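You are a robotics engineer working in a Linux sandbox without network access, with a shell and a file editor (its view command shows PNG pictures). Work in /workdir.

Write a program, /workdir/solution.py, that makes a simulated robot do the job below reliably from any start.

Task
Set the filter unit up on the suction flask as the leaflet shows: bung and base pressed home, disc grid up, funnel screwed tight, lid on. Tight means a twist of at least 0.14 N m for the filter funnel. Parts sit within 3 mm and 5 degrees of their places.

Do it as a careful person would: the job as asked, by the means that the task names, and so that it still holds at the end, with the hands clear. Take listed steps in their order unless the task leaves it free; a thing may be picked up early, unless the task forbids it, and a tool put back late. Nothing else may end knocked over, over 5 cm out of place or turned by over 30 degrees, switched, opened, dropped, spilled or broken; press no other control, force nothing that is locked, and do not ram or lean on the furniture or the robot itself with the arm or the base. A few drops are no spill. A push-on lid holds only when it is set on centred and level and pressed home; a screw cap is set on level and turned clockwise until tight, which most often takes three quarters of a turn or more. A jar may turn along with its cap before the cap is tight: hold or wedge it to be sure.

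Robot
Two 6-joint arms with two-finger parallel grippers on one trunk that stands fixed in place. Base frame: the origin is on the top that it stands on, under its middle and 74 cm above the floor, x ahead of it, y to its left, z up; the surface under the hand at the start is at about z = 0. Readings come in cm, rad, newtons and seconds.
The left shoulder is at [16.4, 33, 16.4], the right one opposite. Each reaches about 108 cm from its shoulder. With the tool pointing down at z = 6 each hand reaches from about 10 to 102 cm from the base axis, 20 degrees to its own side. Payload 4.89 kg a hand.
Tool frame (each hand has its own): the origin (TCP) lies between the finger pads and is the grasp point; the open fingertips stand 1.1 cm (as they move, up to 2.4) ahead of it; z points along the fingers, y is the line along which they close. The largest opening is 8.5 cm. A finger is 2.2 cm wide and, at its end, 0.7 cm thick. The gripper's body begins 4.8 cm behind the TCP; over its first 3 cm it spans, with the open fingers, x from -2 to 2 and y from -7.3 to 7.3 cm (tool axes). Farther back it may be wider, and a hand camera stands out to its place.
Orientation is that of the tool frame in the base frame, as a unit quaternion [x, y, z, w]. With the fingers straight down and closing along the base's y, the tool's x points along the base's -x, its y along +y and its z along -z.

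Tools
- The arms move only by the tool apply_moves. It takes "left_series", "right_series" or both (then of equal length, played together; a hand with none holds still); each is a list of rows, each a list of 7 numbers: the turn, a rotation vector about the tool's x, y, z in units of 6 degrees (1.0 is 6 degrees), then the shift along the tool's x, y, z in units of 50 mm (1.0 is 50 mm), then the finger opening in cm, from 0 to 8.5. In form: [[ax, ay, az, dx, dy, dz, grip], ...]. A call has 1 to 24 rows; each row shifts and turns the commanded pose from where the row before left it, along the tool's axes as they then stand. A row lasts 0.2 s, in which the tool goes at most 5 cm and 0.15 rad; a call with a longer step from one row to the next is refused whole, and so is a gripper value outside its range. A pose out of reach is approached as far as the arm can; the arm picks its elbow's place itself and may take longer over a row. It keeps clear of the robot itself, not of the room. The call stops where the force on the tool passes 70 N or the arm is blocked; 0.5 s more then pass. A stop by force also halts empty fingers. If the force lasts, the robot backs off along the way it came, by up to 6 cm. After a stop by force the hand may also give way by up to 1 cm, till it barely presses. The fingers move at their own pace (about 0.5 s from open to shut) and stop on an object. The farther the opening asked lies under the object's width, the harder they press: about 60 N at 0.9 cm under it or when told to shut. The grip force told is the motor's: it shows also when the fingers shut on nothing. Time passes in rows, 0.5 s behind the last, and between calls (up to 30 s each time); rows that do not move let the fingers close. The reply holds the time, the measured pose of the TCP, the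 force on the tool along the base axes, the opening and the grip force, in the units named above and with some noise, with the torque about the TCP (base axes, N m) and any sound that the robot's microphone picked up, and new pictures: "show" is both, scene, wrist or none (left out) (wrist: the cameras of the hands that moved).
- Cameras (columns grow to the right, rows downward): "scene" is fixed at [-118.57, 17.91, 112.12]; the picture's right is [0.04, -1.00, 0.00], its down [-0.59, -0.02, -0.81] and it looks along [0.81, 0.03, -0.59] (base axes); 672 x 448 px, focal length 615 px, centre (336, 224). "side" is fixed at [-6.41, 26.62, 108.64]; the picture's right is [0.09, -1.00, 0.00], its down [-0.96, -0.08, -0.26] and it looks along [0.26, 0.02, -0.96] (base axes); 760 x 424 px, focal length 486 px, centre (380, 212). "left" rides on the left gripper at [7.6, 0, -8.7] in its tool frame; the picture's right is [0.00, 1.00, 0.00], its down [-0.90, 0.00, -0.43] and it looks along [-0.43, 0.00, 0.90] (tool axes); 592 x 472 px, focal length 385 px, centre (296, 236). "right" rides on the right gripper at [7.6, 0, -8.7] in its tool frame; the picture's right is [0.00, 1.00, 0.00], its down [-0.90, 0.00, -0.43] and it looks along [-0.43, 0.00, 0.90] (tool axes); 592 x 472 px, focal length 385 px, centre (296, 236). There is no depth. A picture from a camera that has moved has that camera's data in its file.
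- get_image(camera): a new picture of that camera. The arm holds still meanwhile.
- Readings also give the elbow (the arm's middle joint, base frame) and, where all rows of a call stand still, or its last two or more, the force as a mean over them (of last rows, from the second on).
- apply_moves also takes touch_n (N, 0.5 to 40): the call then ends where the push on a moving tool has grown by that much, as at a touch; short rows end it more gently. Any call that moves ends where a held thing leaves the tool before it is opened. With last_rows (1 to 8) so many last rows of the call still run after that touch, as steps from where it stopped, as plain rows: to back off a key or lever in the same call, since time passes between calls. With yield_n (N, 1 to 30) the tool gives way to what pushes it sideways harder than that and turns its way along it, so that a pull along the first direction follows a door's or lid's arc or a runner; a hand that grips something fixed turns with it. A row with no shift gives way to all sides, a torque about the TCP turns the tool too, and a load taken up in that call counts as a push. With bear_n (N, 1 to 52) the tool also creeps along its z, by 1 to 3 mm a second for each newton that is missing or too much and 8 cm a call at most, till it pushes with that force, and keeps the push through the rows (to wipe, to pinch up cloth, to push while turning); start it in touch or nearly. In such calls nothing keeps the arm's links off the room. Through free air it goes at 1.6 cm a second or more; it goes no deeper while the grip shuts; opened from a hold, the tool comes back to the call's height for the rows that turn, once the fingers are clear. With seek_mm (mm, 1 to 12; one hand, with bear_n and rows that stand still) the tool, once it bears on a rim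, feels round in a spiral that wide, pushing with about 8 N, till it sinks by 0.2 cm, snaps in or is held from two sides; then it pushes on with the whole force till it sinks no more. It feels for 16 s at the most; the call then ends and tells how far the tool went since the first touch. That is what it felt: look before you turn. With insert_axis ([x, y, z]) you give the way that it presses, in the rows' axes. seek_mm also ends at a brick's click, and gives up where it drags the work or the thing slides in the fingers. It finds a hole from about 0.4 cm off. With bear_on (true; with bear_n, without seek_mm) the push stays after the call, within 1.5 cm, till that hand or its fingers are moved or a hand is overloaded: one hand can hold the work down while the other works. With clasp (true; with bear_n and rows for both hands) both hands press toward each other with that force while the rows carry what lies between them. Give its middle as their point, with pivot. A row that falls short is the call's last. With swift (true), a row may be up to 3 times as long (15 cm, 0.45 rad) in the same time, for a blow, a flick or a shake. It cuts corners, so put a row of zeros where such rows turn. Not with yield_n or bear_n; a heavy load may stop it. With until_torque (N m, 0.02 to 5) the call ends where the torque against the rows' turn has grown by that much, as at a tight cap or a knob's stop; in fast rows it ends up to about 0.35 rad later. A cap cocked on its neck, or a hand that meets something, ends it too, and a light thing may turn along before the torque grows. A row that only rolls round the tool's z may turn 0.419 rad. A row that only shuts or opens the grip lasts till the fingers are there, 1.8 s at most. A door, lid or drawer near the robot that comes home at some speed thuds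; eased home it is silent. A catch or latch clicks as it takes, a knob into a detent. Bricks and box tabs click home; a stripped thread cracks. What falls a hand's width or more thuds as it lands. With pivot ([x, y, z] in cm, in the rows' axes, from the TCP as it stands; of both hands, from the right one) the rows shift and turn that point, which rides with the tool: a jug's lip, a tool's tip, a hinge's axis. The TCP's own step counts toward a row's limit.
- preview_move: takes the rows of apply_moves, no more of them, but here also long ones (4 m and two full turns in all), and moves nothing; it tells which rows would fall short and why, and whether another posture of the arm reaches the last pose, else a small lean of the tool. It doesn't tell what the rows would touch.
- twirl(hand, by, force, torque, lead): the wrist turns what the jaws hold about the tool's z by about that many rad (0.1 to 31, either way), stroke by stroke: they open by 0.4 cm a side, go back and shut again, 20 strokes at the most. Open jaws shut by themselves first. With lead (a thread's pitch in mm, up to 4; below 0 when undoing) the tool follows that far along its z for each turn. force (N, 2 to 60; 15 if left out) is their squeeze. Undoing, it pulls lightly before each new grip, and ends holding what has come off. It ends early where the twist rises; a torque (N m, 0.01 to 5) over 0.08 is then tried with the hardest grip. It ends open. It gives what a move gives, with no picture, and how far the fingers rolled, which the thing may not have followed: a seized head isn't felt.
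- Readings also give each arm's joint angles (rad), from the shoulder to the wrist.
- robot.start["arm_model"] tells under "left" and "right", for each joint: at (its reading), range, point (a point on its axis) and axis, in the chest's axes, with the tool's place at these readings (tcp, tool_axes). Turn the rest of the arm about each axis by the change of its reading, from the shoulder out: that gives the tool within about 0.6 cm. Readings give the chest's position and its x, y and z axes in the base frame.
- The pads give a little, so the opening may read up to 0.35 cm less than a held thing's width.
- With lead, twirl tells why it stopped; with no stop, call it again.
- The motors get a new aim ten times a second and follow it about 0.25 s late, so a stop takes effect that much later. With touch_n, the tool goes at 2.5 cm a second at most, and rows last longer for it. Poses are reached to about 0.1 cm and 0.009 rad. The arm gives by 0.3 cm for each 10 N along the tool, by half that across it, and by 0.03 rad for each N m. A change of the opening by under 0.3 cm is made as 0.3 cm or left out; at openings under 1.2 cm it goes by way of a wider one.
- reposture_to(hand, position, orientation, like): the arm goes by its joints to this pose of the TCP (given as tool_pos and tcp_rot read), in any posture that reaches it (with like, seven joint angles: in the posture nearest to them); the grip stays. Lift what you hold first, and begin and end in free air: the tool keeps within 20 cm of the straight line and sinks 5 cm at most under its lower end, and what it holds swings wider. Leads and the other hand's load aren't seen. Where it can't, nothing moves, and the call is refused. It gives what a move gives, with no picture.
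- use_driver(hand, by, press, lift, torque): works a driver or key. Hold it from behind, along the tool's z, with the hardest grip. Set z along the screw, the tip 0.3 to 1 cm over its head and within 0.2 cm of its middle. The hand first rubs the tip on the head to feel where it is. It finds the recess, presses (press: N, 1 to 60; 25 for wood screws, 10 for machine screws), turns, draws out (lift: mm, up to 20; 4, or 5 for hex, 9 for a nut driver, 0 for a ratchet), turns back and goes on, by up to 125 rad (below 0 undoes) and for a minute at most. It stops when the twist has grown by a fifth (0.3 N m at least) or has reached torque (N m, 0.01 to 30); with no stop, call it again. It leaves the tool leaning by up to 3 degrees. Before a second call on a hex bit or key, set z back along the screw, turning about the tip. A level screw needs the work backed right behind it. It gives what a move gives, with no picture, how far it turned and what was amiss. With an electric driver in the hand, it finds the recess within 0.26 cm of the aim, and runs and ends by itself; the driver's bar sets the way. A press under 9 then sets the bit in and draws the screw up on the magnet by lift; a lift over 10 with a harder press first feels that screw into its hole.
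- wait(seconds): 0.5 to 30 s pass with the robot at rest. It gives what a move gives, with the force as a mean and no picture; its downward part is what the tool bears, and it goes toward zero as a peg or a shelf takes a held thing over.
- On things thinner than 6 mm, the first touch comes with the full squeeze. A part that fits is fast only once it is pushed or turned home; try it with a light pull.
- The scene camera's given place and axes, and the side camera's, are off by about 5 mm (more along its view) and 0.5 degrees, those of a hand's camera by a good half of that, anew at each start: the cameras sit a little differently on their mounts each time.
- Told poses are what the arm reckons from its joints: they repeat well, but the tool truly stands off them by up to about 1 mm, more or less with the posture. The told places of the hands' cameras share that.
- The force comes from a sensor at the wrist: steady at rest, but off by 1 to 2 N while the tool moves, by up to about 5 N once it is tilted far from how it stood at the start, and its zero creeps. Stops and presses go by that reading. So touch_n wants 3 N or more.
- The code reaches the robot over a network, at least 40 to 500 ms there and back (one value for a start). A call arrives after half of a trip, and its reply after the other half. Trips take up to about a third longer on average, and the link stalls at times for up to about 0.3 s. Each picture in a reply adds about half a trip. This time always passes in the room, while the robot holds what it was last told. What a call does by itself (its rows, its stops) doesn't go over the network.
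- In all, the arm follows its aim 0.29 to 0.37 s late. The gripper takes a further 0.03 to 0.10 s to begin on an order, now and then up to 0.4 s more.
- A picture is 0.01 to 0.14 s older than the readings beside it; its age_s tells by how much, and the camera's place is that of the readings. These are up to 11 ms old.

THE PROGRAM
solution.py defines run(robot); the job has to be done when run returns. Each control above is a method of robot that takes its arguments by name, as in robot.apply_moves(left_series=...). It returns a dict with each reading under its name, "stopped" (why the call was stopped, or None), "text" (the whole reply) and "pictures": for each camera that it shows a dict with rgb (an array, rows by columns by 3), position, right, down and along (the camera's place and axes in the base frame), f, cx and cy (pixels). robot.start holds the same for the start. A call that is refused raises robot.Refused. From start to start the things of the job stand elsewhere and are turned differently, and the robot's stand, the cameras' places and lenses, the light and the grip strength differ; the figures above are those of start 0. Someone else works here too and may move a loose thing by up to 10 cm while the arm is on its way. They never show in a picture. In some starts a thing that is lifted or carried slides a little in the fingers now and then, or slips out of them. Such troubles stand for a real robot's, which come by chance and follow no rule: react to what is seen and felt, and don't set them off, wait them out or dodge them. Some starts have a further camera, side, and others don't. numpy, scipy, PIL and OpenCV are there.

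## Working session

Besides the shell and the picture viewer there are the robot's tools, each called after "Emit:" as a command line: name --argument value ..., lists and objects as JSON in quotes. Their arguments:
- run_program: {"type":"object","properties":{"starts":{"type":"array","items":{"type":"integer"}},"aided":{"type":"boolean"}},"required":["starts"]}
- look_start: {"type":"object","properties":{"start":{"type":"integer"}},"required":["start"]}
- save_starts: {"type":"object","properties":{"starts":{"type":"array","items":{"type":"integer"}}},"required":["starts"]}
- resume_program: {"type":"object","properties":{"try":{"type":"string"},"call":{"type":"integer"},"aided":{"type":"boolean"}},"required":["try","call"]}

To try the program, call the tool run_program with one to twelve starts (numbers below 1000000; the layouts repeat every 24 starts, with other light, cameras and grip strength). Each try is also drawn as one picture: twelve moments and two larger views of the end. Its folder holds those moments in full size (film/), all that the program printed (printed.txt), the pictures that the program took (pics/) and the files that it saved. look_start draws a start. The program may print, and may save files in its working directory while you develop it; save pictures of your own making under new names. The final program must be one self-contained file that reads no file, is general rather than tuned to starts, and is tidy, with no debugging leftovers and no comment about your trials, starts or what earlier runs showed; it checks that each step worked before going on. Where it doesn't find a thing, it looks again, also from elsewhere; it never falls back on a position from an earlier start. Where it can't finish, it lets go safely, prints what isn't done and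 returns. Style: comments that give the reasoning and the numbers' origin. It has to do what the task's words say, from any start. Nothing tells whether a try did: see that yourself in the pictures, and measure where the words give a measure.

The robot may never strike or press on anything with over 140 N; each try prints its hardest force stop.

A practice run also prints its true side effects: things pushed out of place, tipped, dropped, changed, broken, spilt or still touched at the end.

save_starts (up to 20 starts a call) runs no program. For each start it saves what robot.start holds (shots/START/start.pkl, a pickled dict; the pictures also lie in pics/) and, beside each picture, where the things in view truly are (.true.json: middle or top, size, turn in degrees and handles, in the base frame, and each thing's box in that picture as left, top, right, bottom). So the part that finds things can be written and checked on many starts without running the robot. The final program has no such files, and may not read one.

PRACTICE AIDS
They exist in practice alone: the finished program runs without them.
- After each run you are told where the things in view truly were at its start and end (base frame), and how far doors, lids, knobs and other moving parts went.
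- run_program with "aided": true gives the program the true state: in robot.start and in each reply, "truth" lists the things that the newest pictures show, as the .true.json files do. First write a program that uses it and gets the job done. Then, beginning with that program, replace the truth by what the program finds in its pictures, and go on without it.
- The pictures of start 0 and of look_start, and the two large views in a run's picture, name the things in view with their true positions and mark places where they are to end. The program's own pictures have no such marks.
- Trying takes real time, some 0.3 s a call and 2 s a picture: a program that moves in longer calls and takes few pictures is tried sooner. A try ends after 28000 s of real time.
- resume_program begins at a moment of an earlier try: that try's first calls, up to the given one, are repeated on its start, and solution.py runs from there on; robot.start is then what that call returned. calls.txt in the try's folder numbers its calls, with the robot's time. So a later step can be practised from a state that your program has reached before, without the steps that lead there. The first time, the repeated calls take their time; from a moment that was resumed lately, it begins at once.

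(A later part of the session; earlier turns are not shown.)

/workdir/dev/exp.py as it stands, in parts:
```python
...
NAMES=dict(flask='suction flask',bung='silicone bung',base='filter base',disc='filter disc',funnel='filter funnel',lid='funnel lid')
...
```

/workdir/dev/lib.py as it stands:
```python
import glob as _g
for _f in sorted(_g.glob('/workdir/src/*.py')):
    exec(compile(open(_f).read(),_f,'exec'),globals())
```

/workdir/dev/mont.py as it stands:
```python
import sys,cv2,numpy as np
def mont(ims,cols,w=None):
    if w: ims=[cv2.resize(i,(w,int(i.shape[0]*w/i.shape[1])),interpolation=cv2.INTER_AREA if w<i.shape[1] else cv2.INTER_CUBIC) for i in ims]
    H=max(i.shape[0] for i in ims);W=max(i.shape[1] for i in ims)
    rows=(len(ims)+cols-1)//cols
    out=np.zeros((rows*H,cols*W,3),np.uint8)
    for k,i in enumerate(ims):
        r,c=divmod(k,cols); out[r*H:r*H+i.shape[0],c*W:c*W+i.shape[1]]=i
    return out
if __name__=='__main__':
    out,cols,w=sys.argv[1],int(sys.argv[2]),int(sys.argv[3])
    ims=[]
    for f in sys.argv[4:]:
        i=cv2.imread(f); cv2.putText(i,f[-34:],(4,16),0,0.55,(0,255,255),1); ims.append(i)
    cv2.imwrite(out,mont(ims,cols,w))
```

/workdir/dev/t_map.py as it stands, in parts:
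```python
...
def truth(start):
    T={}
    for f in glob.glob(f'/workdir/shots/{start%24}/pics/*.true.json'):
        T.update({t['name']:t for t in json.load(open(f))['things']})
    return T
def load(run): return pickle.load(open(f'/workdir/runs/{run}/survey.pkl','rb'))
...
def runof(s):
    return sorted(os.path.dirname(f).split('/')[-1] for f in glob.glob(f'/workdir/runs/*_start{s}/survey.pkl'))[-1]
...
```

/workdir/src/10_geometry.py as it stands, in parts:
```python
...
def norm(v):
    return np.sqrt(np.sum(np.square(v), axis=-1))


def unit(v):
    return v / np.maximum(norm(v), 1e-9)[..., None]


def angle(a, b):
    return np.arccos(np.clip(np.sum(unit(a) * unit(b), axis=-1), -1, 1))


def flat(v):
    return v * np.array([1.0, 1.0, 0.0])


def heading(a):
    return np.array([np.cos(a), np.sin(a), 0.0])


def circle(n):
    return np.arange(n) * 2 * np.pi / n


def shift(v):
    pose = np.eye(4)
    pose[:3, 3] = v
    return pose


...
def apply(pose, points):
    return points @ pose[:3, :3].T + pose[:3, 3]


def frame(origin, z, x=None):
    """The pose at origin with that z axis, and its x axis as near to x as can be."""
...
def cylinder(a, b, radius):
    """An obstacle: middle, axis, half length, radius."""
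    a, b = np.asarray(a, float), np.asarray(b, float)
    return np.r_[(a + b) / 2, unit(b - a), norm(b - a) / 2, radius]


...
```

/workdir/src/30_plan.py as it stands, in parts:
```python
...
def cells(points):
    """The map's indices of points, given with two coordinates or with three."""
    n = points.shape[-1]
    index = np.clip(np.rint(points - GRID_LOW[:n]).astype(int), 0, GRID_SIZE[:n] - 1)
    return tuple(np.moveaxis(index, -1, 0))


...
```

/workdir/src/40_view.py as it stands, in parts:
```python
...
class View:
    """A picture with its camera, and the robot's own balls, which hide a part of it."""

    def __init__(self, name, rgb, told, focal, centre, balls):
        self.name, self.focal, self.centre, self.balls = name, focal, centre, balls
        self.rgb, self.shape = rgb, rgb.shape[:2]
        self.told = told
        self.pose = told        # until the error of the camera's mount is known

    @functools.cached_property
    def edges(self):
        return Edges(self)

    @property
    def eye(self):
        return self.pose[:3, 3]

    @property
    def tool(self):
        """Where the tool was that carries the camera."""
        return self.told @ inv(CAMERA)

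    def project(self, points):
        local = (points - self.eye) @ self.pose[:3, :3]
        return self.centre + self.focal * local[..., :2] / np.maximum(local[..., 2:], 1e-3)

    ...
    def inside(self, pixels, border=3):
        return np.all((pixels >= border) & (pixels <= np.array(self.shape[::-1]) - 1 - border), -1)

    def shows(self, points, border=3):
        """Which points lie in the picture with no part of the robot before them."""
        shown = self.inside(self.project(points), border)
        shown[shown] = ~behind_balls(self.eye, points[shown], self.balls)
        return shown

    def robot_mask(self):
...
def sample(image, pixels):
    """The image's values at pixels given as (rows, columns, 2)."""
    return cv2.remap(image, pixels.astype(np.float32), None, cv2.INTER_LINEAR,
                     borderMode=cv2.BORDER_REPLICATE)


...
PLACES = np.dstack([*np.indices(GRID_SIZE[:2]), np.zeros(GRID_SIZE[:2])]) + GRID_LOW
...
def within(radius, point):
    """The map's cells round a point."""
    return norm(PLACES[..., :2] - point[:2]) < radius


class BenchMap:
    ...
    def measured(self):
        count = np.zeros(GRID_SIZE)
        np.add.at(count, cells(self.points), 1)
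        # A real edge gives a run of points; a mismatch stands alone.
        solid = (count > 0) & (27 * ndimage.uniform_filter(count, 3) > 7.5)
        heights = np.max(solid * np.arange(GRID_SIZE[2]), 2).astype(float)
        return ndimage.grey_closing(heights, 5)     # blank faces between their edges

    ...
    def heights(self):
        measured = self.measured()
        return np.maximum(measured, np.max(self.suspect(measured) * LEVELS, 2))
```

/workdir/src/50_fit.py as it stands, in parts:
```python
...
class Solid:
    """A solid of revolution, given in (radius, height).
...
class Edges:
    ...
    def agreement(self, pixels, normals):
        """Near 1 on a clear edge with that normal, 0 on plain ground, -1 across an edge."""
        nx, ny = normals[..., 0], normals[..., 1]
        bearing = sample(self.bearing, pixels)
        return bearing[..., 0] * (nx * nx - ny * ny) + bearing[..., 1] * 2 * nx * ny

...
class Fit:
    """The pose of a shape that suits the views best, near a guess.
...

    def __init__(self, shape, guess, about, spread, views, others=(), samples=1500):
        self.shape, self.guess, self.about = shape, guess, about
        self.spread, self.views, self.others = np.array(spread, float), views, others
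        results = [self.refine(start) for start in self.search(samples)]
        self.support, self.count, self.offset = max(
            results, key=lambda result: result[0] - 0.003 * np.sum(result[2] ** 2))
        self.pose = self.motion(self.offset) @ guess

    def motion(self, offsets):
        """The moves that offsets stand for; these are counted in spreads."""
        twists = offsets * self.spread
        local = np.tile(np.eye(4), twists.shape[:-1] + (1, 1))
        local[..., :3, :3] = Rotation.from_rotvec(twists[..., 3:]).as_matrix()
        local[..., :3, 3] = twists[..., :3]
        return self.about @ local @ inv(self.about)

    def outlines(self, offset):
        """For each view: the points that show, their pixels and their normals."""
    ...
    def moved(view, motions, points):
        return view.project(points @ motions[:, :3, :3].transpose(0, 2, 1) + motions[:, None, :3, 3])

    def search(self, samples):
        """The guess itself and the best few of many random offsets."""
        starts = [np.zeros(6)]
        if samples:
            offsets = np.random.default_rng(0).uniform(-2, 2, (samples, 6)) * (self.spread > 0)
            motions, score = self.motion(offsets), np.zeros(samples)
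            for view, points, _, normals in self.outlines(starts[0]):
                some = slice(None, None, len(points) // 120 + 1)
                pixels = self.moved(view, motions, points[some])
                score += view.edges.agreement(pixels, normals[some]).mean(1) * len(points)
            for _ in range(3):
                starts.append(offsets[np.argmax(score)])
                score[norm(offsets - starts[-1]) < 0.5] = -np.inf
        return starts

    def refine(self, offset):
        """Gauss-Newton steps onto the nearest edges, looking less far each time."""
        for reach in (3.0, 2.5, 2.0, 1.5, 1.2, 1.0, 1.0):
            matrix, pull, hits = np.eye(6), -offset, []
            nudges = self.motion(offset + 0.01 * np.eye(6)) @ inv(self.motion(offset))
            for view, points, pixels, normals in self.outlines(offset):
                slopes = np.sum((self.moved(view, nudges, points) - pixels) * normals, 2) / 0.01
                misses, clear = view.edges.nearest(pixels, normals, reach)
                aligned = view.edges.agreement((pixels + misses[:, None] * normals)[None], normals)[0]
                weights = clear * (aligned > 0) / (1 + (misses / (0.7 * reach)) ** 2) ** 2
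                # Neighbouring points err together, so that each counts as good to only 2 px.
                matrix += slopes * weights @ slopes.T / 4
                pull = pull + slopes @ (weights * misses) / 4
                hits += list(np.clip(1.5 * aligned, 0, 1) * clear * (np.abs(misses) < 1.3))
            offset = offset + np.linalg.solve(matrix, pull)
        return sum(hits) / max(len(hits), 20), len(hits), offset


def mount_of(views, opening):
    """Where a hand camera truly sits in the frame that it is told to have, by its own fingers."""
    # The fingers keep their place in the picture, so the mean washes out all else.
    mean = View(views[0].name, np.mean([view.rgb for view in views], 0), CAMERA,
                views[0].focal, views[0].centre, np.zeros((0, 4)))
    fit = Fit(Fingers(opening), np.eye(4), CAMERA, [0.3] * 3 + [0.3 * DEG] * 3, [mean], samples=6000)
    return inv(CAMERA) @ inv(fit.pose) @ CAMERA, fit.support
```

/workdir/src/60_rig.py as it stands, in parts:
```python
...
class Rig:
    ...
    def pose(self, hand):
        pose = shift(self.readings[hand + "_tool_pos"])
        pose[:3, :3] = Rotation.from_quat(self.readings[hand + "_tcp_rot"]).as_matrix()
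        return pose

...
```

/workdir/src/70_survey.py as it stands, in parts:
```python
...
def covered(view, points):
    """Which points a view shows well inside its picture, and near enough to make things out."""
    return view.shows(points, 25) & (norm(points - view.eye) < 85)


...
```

View /workdir/v/a.png

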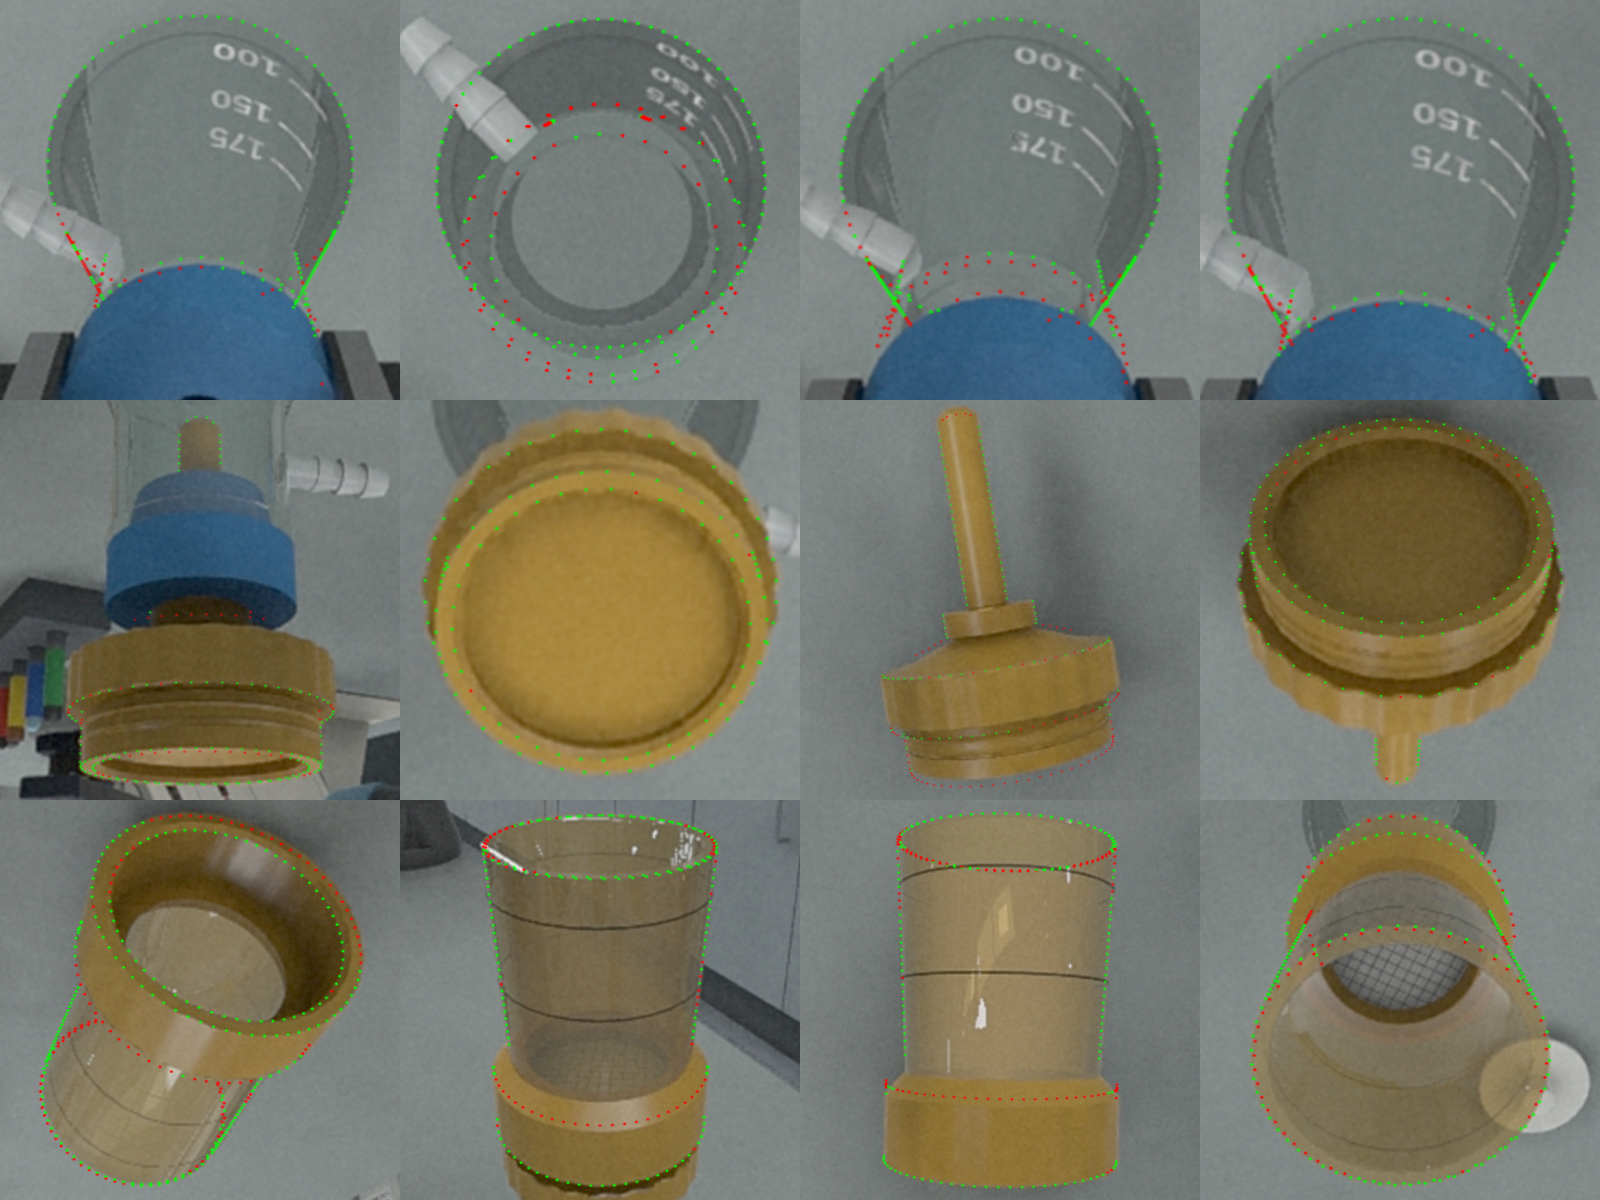

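```bash
cd /workdir && cat > src/52_parts.py <<'E'
# ---------------------------------------------------------------------------
# The parts, as measured in close-up pictures. Each stands as it is assembled,
# with its foot at height 0.
# ---------------------------------------------------------------------------

class Part:
    """A part of the unit.

    profile is its outside in (radius, height), and hollow goes on from there
    round the inside. rests are the tilts of its axis, in degrees, at which it
    can lie on the bench: one for each side of its convex hull.
    """

    def __init__(self, name, colour, profile, hollow, rims, rests, opaque=None):
        self.name, self.colour, self.rests = name, colour, rests
        self.profile = np.array(profile, float)
        self.radius, self.height = self.profile.max(0)
        self.walls = [(a, b) for a, b in zip(profile, profile[1:]) if b[1] - a[1] > 0.25]
        self.solid = Solid(rims, self.walls, [profile + hollow] if opaque is None else opaque)

    def middle(self, pose):
        return apply(pose, self.height / 2 * Z)

    def resting(self, spot, tilt, yaw):
        """Its pose on the bench, with its middle over spot."""
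        axis = np.sin(tilt) * heading(yaw) + np.cos(tilt) * Z
        lift = np.max(self.profile @ [np.sin(tilt), -np.cos(tilt)])
        return frame(flat(spot - self.height / 2 * axis) + lift * Z, axis)

    def cylinders(self, pose):
        return [cylinder(apply(pose, z0 * Z), apply(pose, z1 * Z), max(r0, r1))
                for (r0, z0), (r1, z1) in self.walls]


FLASK = Part("flask", None,
             profile=[(4.35, 0), (4.35, 0.2), (4.35, 0.4), (4.34, 0.6), (2.02, 7.4), (2.0, 10.6),
                      (2.12, 10.6), (2.12, 11.0)],
             hollow=[], opaque=[], rests=[0],
             rims=[(4.35, 0.5), (2.12, 11.0), (1.7, 11.0)])
BUNG = Part("bung", "blue",
            profile=[(1.48, 0), (1.76, 1.3), (2.1, 1.3), (2.1, 2.7)],
            hollow=[(0.66, 2.7), (0.48, 2.4), (0.48, 0)], rests=[0, 64.5, 90, 180],
            rims=[(2.1, 2.7), (0.66, 2.7), (2.1, 1.3), (1.48, 0)])
BASE = Part("base", "orange",
            profile=[(0.34, 0), (0.485, 0.2), (0.485, 4.6), (1.1, 4.6), (1.1, 5.2), (2.74, 5.8),
                     (2.76, 7.0), (2.45, 7.0), (2.45, 8.2)],
            hollow=[(2.12, 8.2), (2.12, 7.8), (0, 7.8), (0, 0)], rests=[90, 67.5, 105, 180],
            rims=[(2.44, 8.2), (2.12, 8.2), (2.74, 7.0), (2.74, 5.8), (1.1, 4.6), (0.34, 0)])
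DISC = Part("disc", "white",
            profile=[(2.05, 0), (2.05, 0.9)], hollow=[(0, 0.9), (0, 0)], rests=[0, 90, 180],
            rims=[(1.99, 0.9), (2.05, 0)])
FUNNEL = Part("funnel", "orange",
              profile=[(2.88, 0), (2.88, 1.98), (2.42, 2.45), (2.73, 7.8)], hollow=[],
              opaque=[[(2.53, 0), (2.88, 0), (2.88, 1.98), (2.42, 2.45), (1.8, 2.45), (2.53, 1.5)]],
              rests=[91, 0, 180],
              rims=[(2.73, 7.8), (2.57, 7.8), (2.88, 1.98), (2.88, 0), (2.53, 0)])
LID = Part("lid", "white",
           profile=[(2.2, 0), (2.4, 0.6), (2.85, 0.6), (2.85, 1.0), (0.8, 1.0), (0.8, 2.6)],
           hollow=[(0, 2.6), (0, 0)], rests=[0, 142, 180],
           rims=[(2.85, 1.0), (2.85, 0.6), (0.75, 2.6), (2.2, 0)])
PARTS = [FLASK, BUNG, BASE, DISC, FUNNEL, LID]
E
cat > src/54_find.py <<'E'
# ---------------------------------------------------------------------------
# Finding a part on the bench.
# ---------------------------------------------------------------------------

IN_HOLDER = 0.6     # how high the base's foot is when its stem stands in the holder


def colour_masks(view):
    """Where the picture is blue, orange or white; the grey bench gives the camera's cast."""
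    logs = np.log(view.edges.smooth + 8)
    red, green, blue = np.moveaxis(logs - np.median(logs - logs[..., 1:2], axis=(0, 1)), 2, 0)
    # White is what is lighter than the bench round about, the dark robot left out.
    bench = (~view.robot_mask() & (np.abs(red - blue) < 0.15)).astype(np.float32)
    around = cv2.blur(green * bench, (181, 181)) / (cv2.blur(bench, (181, 181)) + 1e-6)
    masks = {"blue": blue - red > 0.45,
             "orange": (red - blue > 0.28) & (red - green < 0.55) & (red > green),
             "white": (green > around + 0.15) & (np.abs(red - blue) < 0.2)}
    return {name: mask.astype(np.float32) for name, mask in masks.items()}


def ring(radius, height, count):
    return np.array([radius * heading(a) + height * Z for a in circle(count)])


def ring_votes(view, places, radius, height):
    """How well a level circle lies on edges, at nine spots within each cell."""
    nudges = np.array([[x, y, 0] for x in (-1, 0, 1) for y in (-1, 0, 1)]) / 3
    rim = ring(radius, height, 20)
    points = places[:, None] + rim
    along = view.project(points + np.cross(Z, rim) / 50) - view.project(points)
    normals = unit(along)[..., ::-1] * [1, -1]
    return np.array([view.edges.agreement(view.project(points + nudge), normals).mean(1)
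                     for nudge in nudges]).T


def colour_votes(view, places, colour, height):
    """How much more of a colour there is at each place than round about it."""
    inner, outer = (sample(view.colours[colour], view.project(places[:, None] + ring(radius, height, 12)))
                    for radius in (1.3, 6.0))
    return (inner.mean(1) - outer.mean(1))[:, None]


def likely_spots(views, region, cues, least):
    """The peaks of some cues' votes, averaged over the views that show them."""
    total, count = np.zeros((*GRID_SIZE[:2], 9)), np.full(GRID_SIZE[:2], 0.5)
    for view, (votes, *settings) in itertools.product(views, cues):
        shown = covered(view, PLACES + settings[-1] * Z) & region
        if shown.any():
            total[shown] += votes(view, PLACES[shown], *settings)
            count[shown] += 1
    score = total.max(2) / count
    spots = []
    while score.max() > least and len(spots) < 4:
        spots.append(PLACES.reshape(-1, 3)[np.argmax(score)])
        score[within(5, spots[-1])] = 0
    return spots


def painted(part, pose, views):
    """The share of the part's body that shows its colour."""
    if part is DISC:
        # Only its grid face is white.
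        points = ring(1.3, part.height, 12)
        facing = [view for view in views if angle(view.eye - pose[:3, 3], pose[:3, 2]) < 1.35]
        if not facing:
            return 1 - max(painted_at(apply(pose, points), colour, views)
                           for colour in ("blue", "orange", "white"))
        views = facing
    else:
        points = np.vstack([ring(0.35 * (r0 + r1), (z0 + z1) / 2, 8) for (r0, z0), (r1, z1) in part.walls])
    return painted_at(apply(pose, points), part.colour, views) if part.colour else 1.0


def painted_at(points, colour, views):
    values = np.concatenate([sample(view.colours[colour], view.project(points)[None])[0][view.shows(points)]
                             for view in views])
    return values.sum() / max(len(values), 1)


def lies(pose):
    return abs(pose[2, 2]) < 0.95


def fit_on_bench(part, guess, views, off, turned, others=(), samples=1500, polish=True):
    """Refines a resting pose that may be off by so many cm and turned by so many rad."""
    about = frame(part.middle(guess), Z, pose_heading(guess))
    spread = [off, off, 0.06, 0, 0.015 * lies(guess), turned * lies(guess)]
    fit = Fit(part.solid, guess, about, spread, views, others, samples, polish)
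    fit.merit = fit.support * min(1.0, 1.25 * painted(part, fit.pose, views))
    return fit


def pose_heading(pose):
    return unit(flat(pose[:3, 2])) if lies(pose) else X


def best_views(views, point, heights, most):
    """The few views that show the surroundings of a point nearest and most completely."""
    around = point + ring(3.5, 2, 8)
    worth = [np.mean(covered(view, around) & ~screened(around, view.eye, heights)) ** 2
             / norm(view.eye - point) for view in views]
    return [views[k] for k in np.argsort(worth)[::-1][:most] if worth[k] > 0.004]


def screened(points, eye, heights):
    """Which of these points near the bench top have something tall between them and the eye."""
    slope = (eye - points) / (eye[2] - points[..., 2:])
    return np.any([heights[cells((points + slope * (z - points[..., 2:]))[..., :2])] > z
                   for z in np.arange(12, min(26, eye[2]), 2)], 0)


def sightings(part, views, region, heights):
    """The poses in a region that the part may have, as fits, the likeliest first."""
    spots = []
    if part.colour:
        spots += likely_spots(views, region, [(colour_votes, part.colour, min(part.height, 3.5))], 0.2)
    if part is BASE:
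        spots += likely_spots(views, region, [(colour_votes, part.colour, IN_HOLDER + 7.5)], 0.6)
    # Glass and the disc's grey back have no colour to go by.
    if part is FLASK:
        spots += likely_spots(views, region, [(ring_votes, *rim) for rim in part.solid.rims[[0, 0, 1]]], 0.1)
    if part is DISC:
        spots += likely_spots(views, region, [(ring_votes, 2.0, part.height)], 0.2)
    found = []
    for spot in spots:
        near = best_views(views, spot, heights, 4)
        if not near:
            continue
        guesses = [part.resting(spot, tilt * DEG, yaw) for tilt in part.rests
                   for yaw in circle(12 if tilt % 180 else 1)]
        if part is BASE:
            # Its colour centres on its head, not on its middle.
            guesses = [shift(-2 * flat(guess[:3, 2])) @ guess for guess in guesses]
            guesses.append(shift(spot + IN_HOLDER * Z))
        rough = [fit_on_bench(part, guess, near[:3], 0.7, 0.15, samples=500, polish=False)
                 for guess in guesses]
        fits = [fit_on_bench(part, fit.pose, near, 0.25, 0.06, samples=300)
                for fit in sorted(rough, key=lambda fit: -fit.merit)[:4]]
        found.append(max(fits, key=lambda fit: fit.merit))
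    return sorted(found, key=lambda fit: -fit.merit)
E
python3 - <<'E'
s=open('/workdir/src/50_fit.py').read()
s=s.replace("samples=1500):\n        self.shape","samples=1500, polish=True):\n        self.shape")
s=s.replace('''        results = [self.refine(start) for start in self.search(samples)]
''','''        results = self.search(samples)
        if polish:
            results = [self.refine(start) for start in [np.zeros(6)] + [r[2] for r in results]]
''')
a=s.index('        """The guess itself and the best'); b=s.index("    def refine")
s=s[:a]+'''        """The best few of many random offsets, each with its rough support and count."""
        offsets = np.random.default_rng(0).uniform(-2, 2, (samples, 6)) * (self.spread > 0)
        motions, score, count = self.motion(offsets), np.zeros(samples), 0
        for view, points, _, normals in self.outlines(np.zeros(6)):
            some = slice(None, None, len(points) // 120 + 1)
            pixels = self.moved(view, motions, points[some])
            score += view.edges.agreement(pixels, normals[some]).mean(1) * len(points)
            count += len(points)
        results = []
        for _ in range(3):
            best = np.argmax(score)
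            results.append((score[best] / max(count, 20), count, offsets[best]))
            score[norm(offsets - offsets[best]) < 0.5] = -count
        return results

'''+s[b:]
open('/workdir/src/50_fit.py','w').write(s)
s=open('/workdir/src/40_view.py').read()
s=s.replace("    @property\n    def eye","""    @functools.cached_property
    def colours(self):
        return colour_masks(self)

    @property
    def eye""")
open('/workdir/src/40_view.py','w').write(s)
E
cat > dev/t_find.py <<'E'
from t_map import *
def true_pose(k,T):
    t=T[NAMES[k]]; ax=heading(t['yaw']*DEG)*(1 if k=='funnel' else -1) if t['tilt']>45 else Z
    c=np.array(t['centre'])-ax*t['size'][2]/2
    if k=='flask': c-=.25*heading(t['yaw']*DEG)
    if t['tilt']<45: c[2]=t['foot_top_z'][0]
    return frame(c,ax)
def prep(s):
    S=load(runof(s))
    for h in HANDS:
        V=[v for v in S['views'] if v.name==h]; M=mount_of(V,8.5)[0]
        for v in V: v.pose=v.told@M
    return S
def one(s):
    try: S=prep(s)
    except IndexError: return ''
    T=truth(s); H=S['bench'].measured(); region=within(75,S['focus'])&(ndimage.grey_erosion(H,3)<13); o=f'{s:2d}'; t=time.time()
    for p in PARTS:
        if len(sys.argv)>2 and p.name not in sys.argv[2]: continue
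        F=sightings(p,S['stations'],region,H); P=true_pose(p.name,T)
        good=[f for f in F if norm(p.middle(f.pose)-p.middle(P))<3]; bad=[f for f in F if f not in good]
        o+=f' |{p.name[:2]} '+('%.2f %.1f %3.0f'%(good[0].merit,norm(p.middle(good[0].pose)-p.middle(P)),angle(good[0].pose[:3,2],P[:3,2])/DEG) if good else '   MISSED   ')+(' (%.2f)'%bad[0].merit if bad else '       ')
    return o+' %.0fs'%(time.time()-t)
if __name__=='__main__':
    from multiprocessing import Pool
    cv2.setNumThreads(1)
    for o in Pool(2).imap(one,eval(sys.argv[1])): o and print(o)
E
cd dev && OMP_NUM_THREADS=1 python3 t_find.py "range(24)"
```

```text
 0 |fl 0.37 0.2   0 (0.33) |bu 0.66 0.1   0 (0.05) |ba 0.70 0.6   2 (0.32) |di 0.92 0.2   0 (0.52) |fu 0.53 0.4   1 (0.24) |li 0.68 0.8 180 (0.41) 29s
 1 |fl    MISSED    (0.18) |bu 0.76 0.1   0 (0.04) |ba 0.64 0.2   2 (0.40) |di 0.86 0.2   0 (0.43) |fu 0.57 0.1   0 (0.15) |li 0.92 0.2   0 (0.36) 26s
 2 |fl    MISSED    (0.22) |bu 0.82 0.2   0 (0.06) |ba 0.46 0.3   1 (0.26) |di 0.69 0.1   0 (0.58) |fu 0.56 0.2   1 (0.11) |li 0.70 0.2   0 (0.40) 22s
 3 |fl 0.49 0.2   0 (0.31) |bu 0.90 0.2   0 (0.17) |ba 0.39 0.9   6 (0.32) |di 0.83 0.2   0 (0.48) |fu 0.56 0.3   2 (0.20) |li 0.69 0.3   0 (0.39) 27s
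 4 |fl 0.58 0.2   0 (0.09) |bu 0.95 0.3   0 (0.24) |ba 0.65 0.3   1 (0.26) |di 0.84 0.2   0 (0.54) |fu 0.64 0.2   1 (0.20) |li    MISSED    (0.45) 20s
 5 |fl 0.50 0.2   0 (0.31) |bu 0.67 0.3   0 (0.13) |ba 0.68 0.2   0 (0.32) |di 0.77 0.5   0 (0.67) |fu 0.53 0.2   2 (0.27) |li 0.60 1.0 180 (0.27) 27s
 6 |fl 0.51 0.2   0 (0.28) |bu 0.82 0.3   0 (0.09) |ba 0.58 0.4   1 (0.29) |di 0.85 0.4   0 (0.42) |fu 0.54 0.3   1 (0.14) |li 0.74 0.3   0 (0.08) 30s
 7 |fl 0.51 0.2   0 (0.19) |bu 0.89 0.2   0 (0.20) |ba 0.60 0.1   2 (0.34) |di 0.90 0.3   0 (0.70) |fu 0.55 0.1   1 (0.25) |li 0.81 0.1   0 (0.42) 27s
 8 |fl 0.49 0.3   0 (0.25) |bu 0.74 0.3   0 (0.15) |ba 0.62 0.2   0 (0.39) |di 0.91 0.4   0 (0.51) |fu 0.53 0.1   1 (0.16) |li 0.65 0.1   0 (0.23) 26s
 9 |fl 0.39 0.1   0 (0.18) |bu 0.84 0.2   0        |ba 0.50 0.2   1 (0.33) |di 0.81 0.1   0 (0.44) |fu 0.52 0.1   3 (0.17) |li 0.90 0.2   0 (0.34) 23s
11 |fl 0.69 0.1   0 (0.27) |bu 0.91 0.1   0 (0.08) |ba 0.70 0.1   0 (0.32) |di 0.95 0.1   0 (0.52) |fu 0.61 0.1   2 (0.38) |li 0.48 0.1 142 (0.41) 36s
12 |fl 0.38 0.2   0 (0.32) |bu 0.82 0.1   0 (0.20) |ba 0.58 0.3   2 (0.20) |di 0.90 0.1   0 (0.44) |fu 0.48 0.2   1 (0.15) |li 0.81 0.1   0 (0.32) 33s
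14 |fl    MISSED    (0.37) |bu 0.61 0.2   0 (0.05) |ba 0.58 0.3   2 (0.32) |di 0.80 0.1   0 (0.48) |fu 0.51 0.2   2 (0.18) |li 0.73 0.3   0 (0.32) 28s
15 |fl 0.53 0.1   0 (0.28) |bu 0.74 0.2   0 (0.13) |ba 0.60 0.2   2 (0.35) |di 0.84 0.1   0 (0.38) |fu 0.33 1.6 180 (0.19) |li 0.81 0.2   0 (0.30) 29s
16 |fl 0.50 0.1   0 (0.20) |bu 0.95 0.1   0        |ba 0.66 0.2   1 (0.38) |di 0.92 0.1   0 (0.48) |fu 0.69 0.1   0 (0.29) |li    MISSED    (0.53) 24s
17 |fl 0.55 0.1   0 (0.14) |bu 0.93 0.2   0 (0.13) |ba 0.59 0.2   2 (0.34) |di 0.91 0.1   0 (0.48) |fu 0.61 0.2   2 (0.20) |li 0.84 0.1   0 (0.51) 24s
18 |fl 0.66 0.1   0 (0.31) |bu 0.93 0.0   0 (0.11) |ba 0.51 0.2   3 (0.35) |di 0.83 0.1   0 (0.42) |fu 0.51 0.1   1 (0.16) |li 0.57 0.8 180 (0.44) 27s
19 |fl 0.49 0.1   0 (0.30) |bu 0.85 0.3   0 (0.19) |ba 0.58 0.2   2 (0.20) |di 0.82 0.3   0 (0.46) |fu 0.50 0.1   1 (0.22) |li 0.79 0.3   0 (0.37) 29s
20 |fl 0.52 0.1   0 (0.20) |bu 0.96 0.2   0 (0.29) |ba 0.68 0.1   1 (0.39) |di 0.94 0.1   0 (0.59) |fu 0.29 2.2  90 (0.23) |li 0.72 0.5 180 (0.64) 25s
21 |fl 0.48 0.3   0 (0.24) |bu 0.91 0.2   0 (0.26) |ba 0.54 0.2   1 (0.28) |di 0.94 0.3   0 (0.40) |fu 0.45 0.5   2 (0.15) |li 0.72 0.4   0 (0.39) 23s
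22 |fl 0.44 0.1   0 (0.39) |bu 0.82 0.1   0        |ba 0.58 0.1   2 (0.30) |di 0.93 0.1   0 (0.42) |fu 0.58 0.1   1 (0.13) |li 0.78 0.2   0 (0.49) 24s
```

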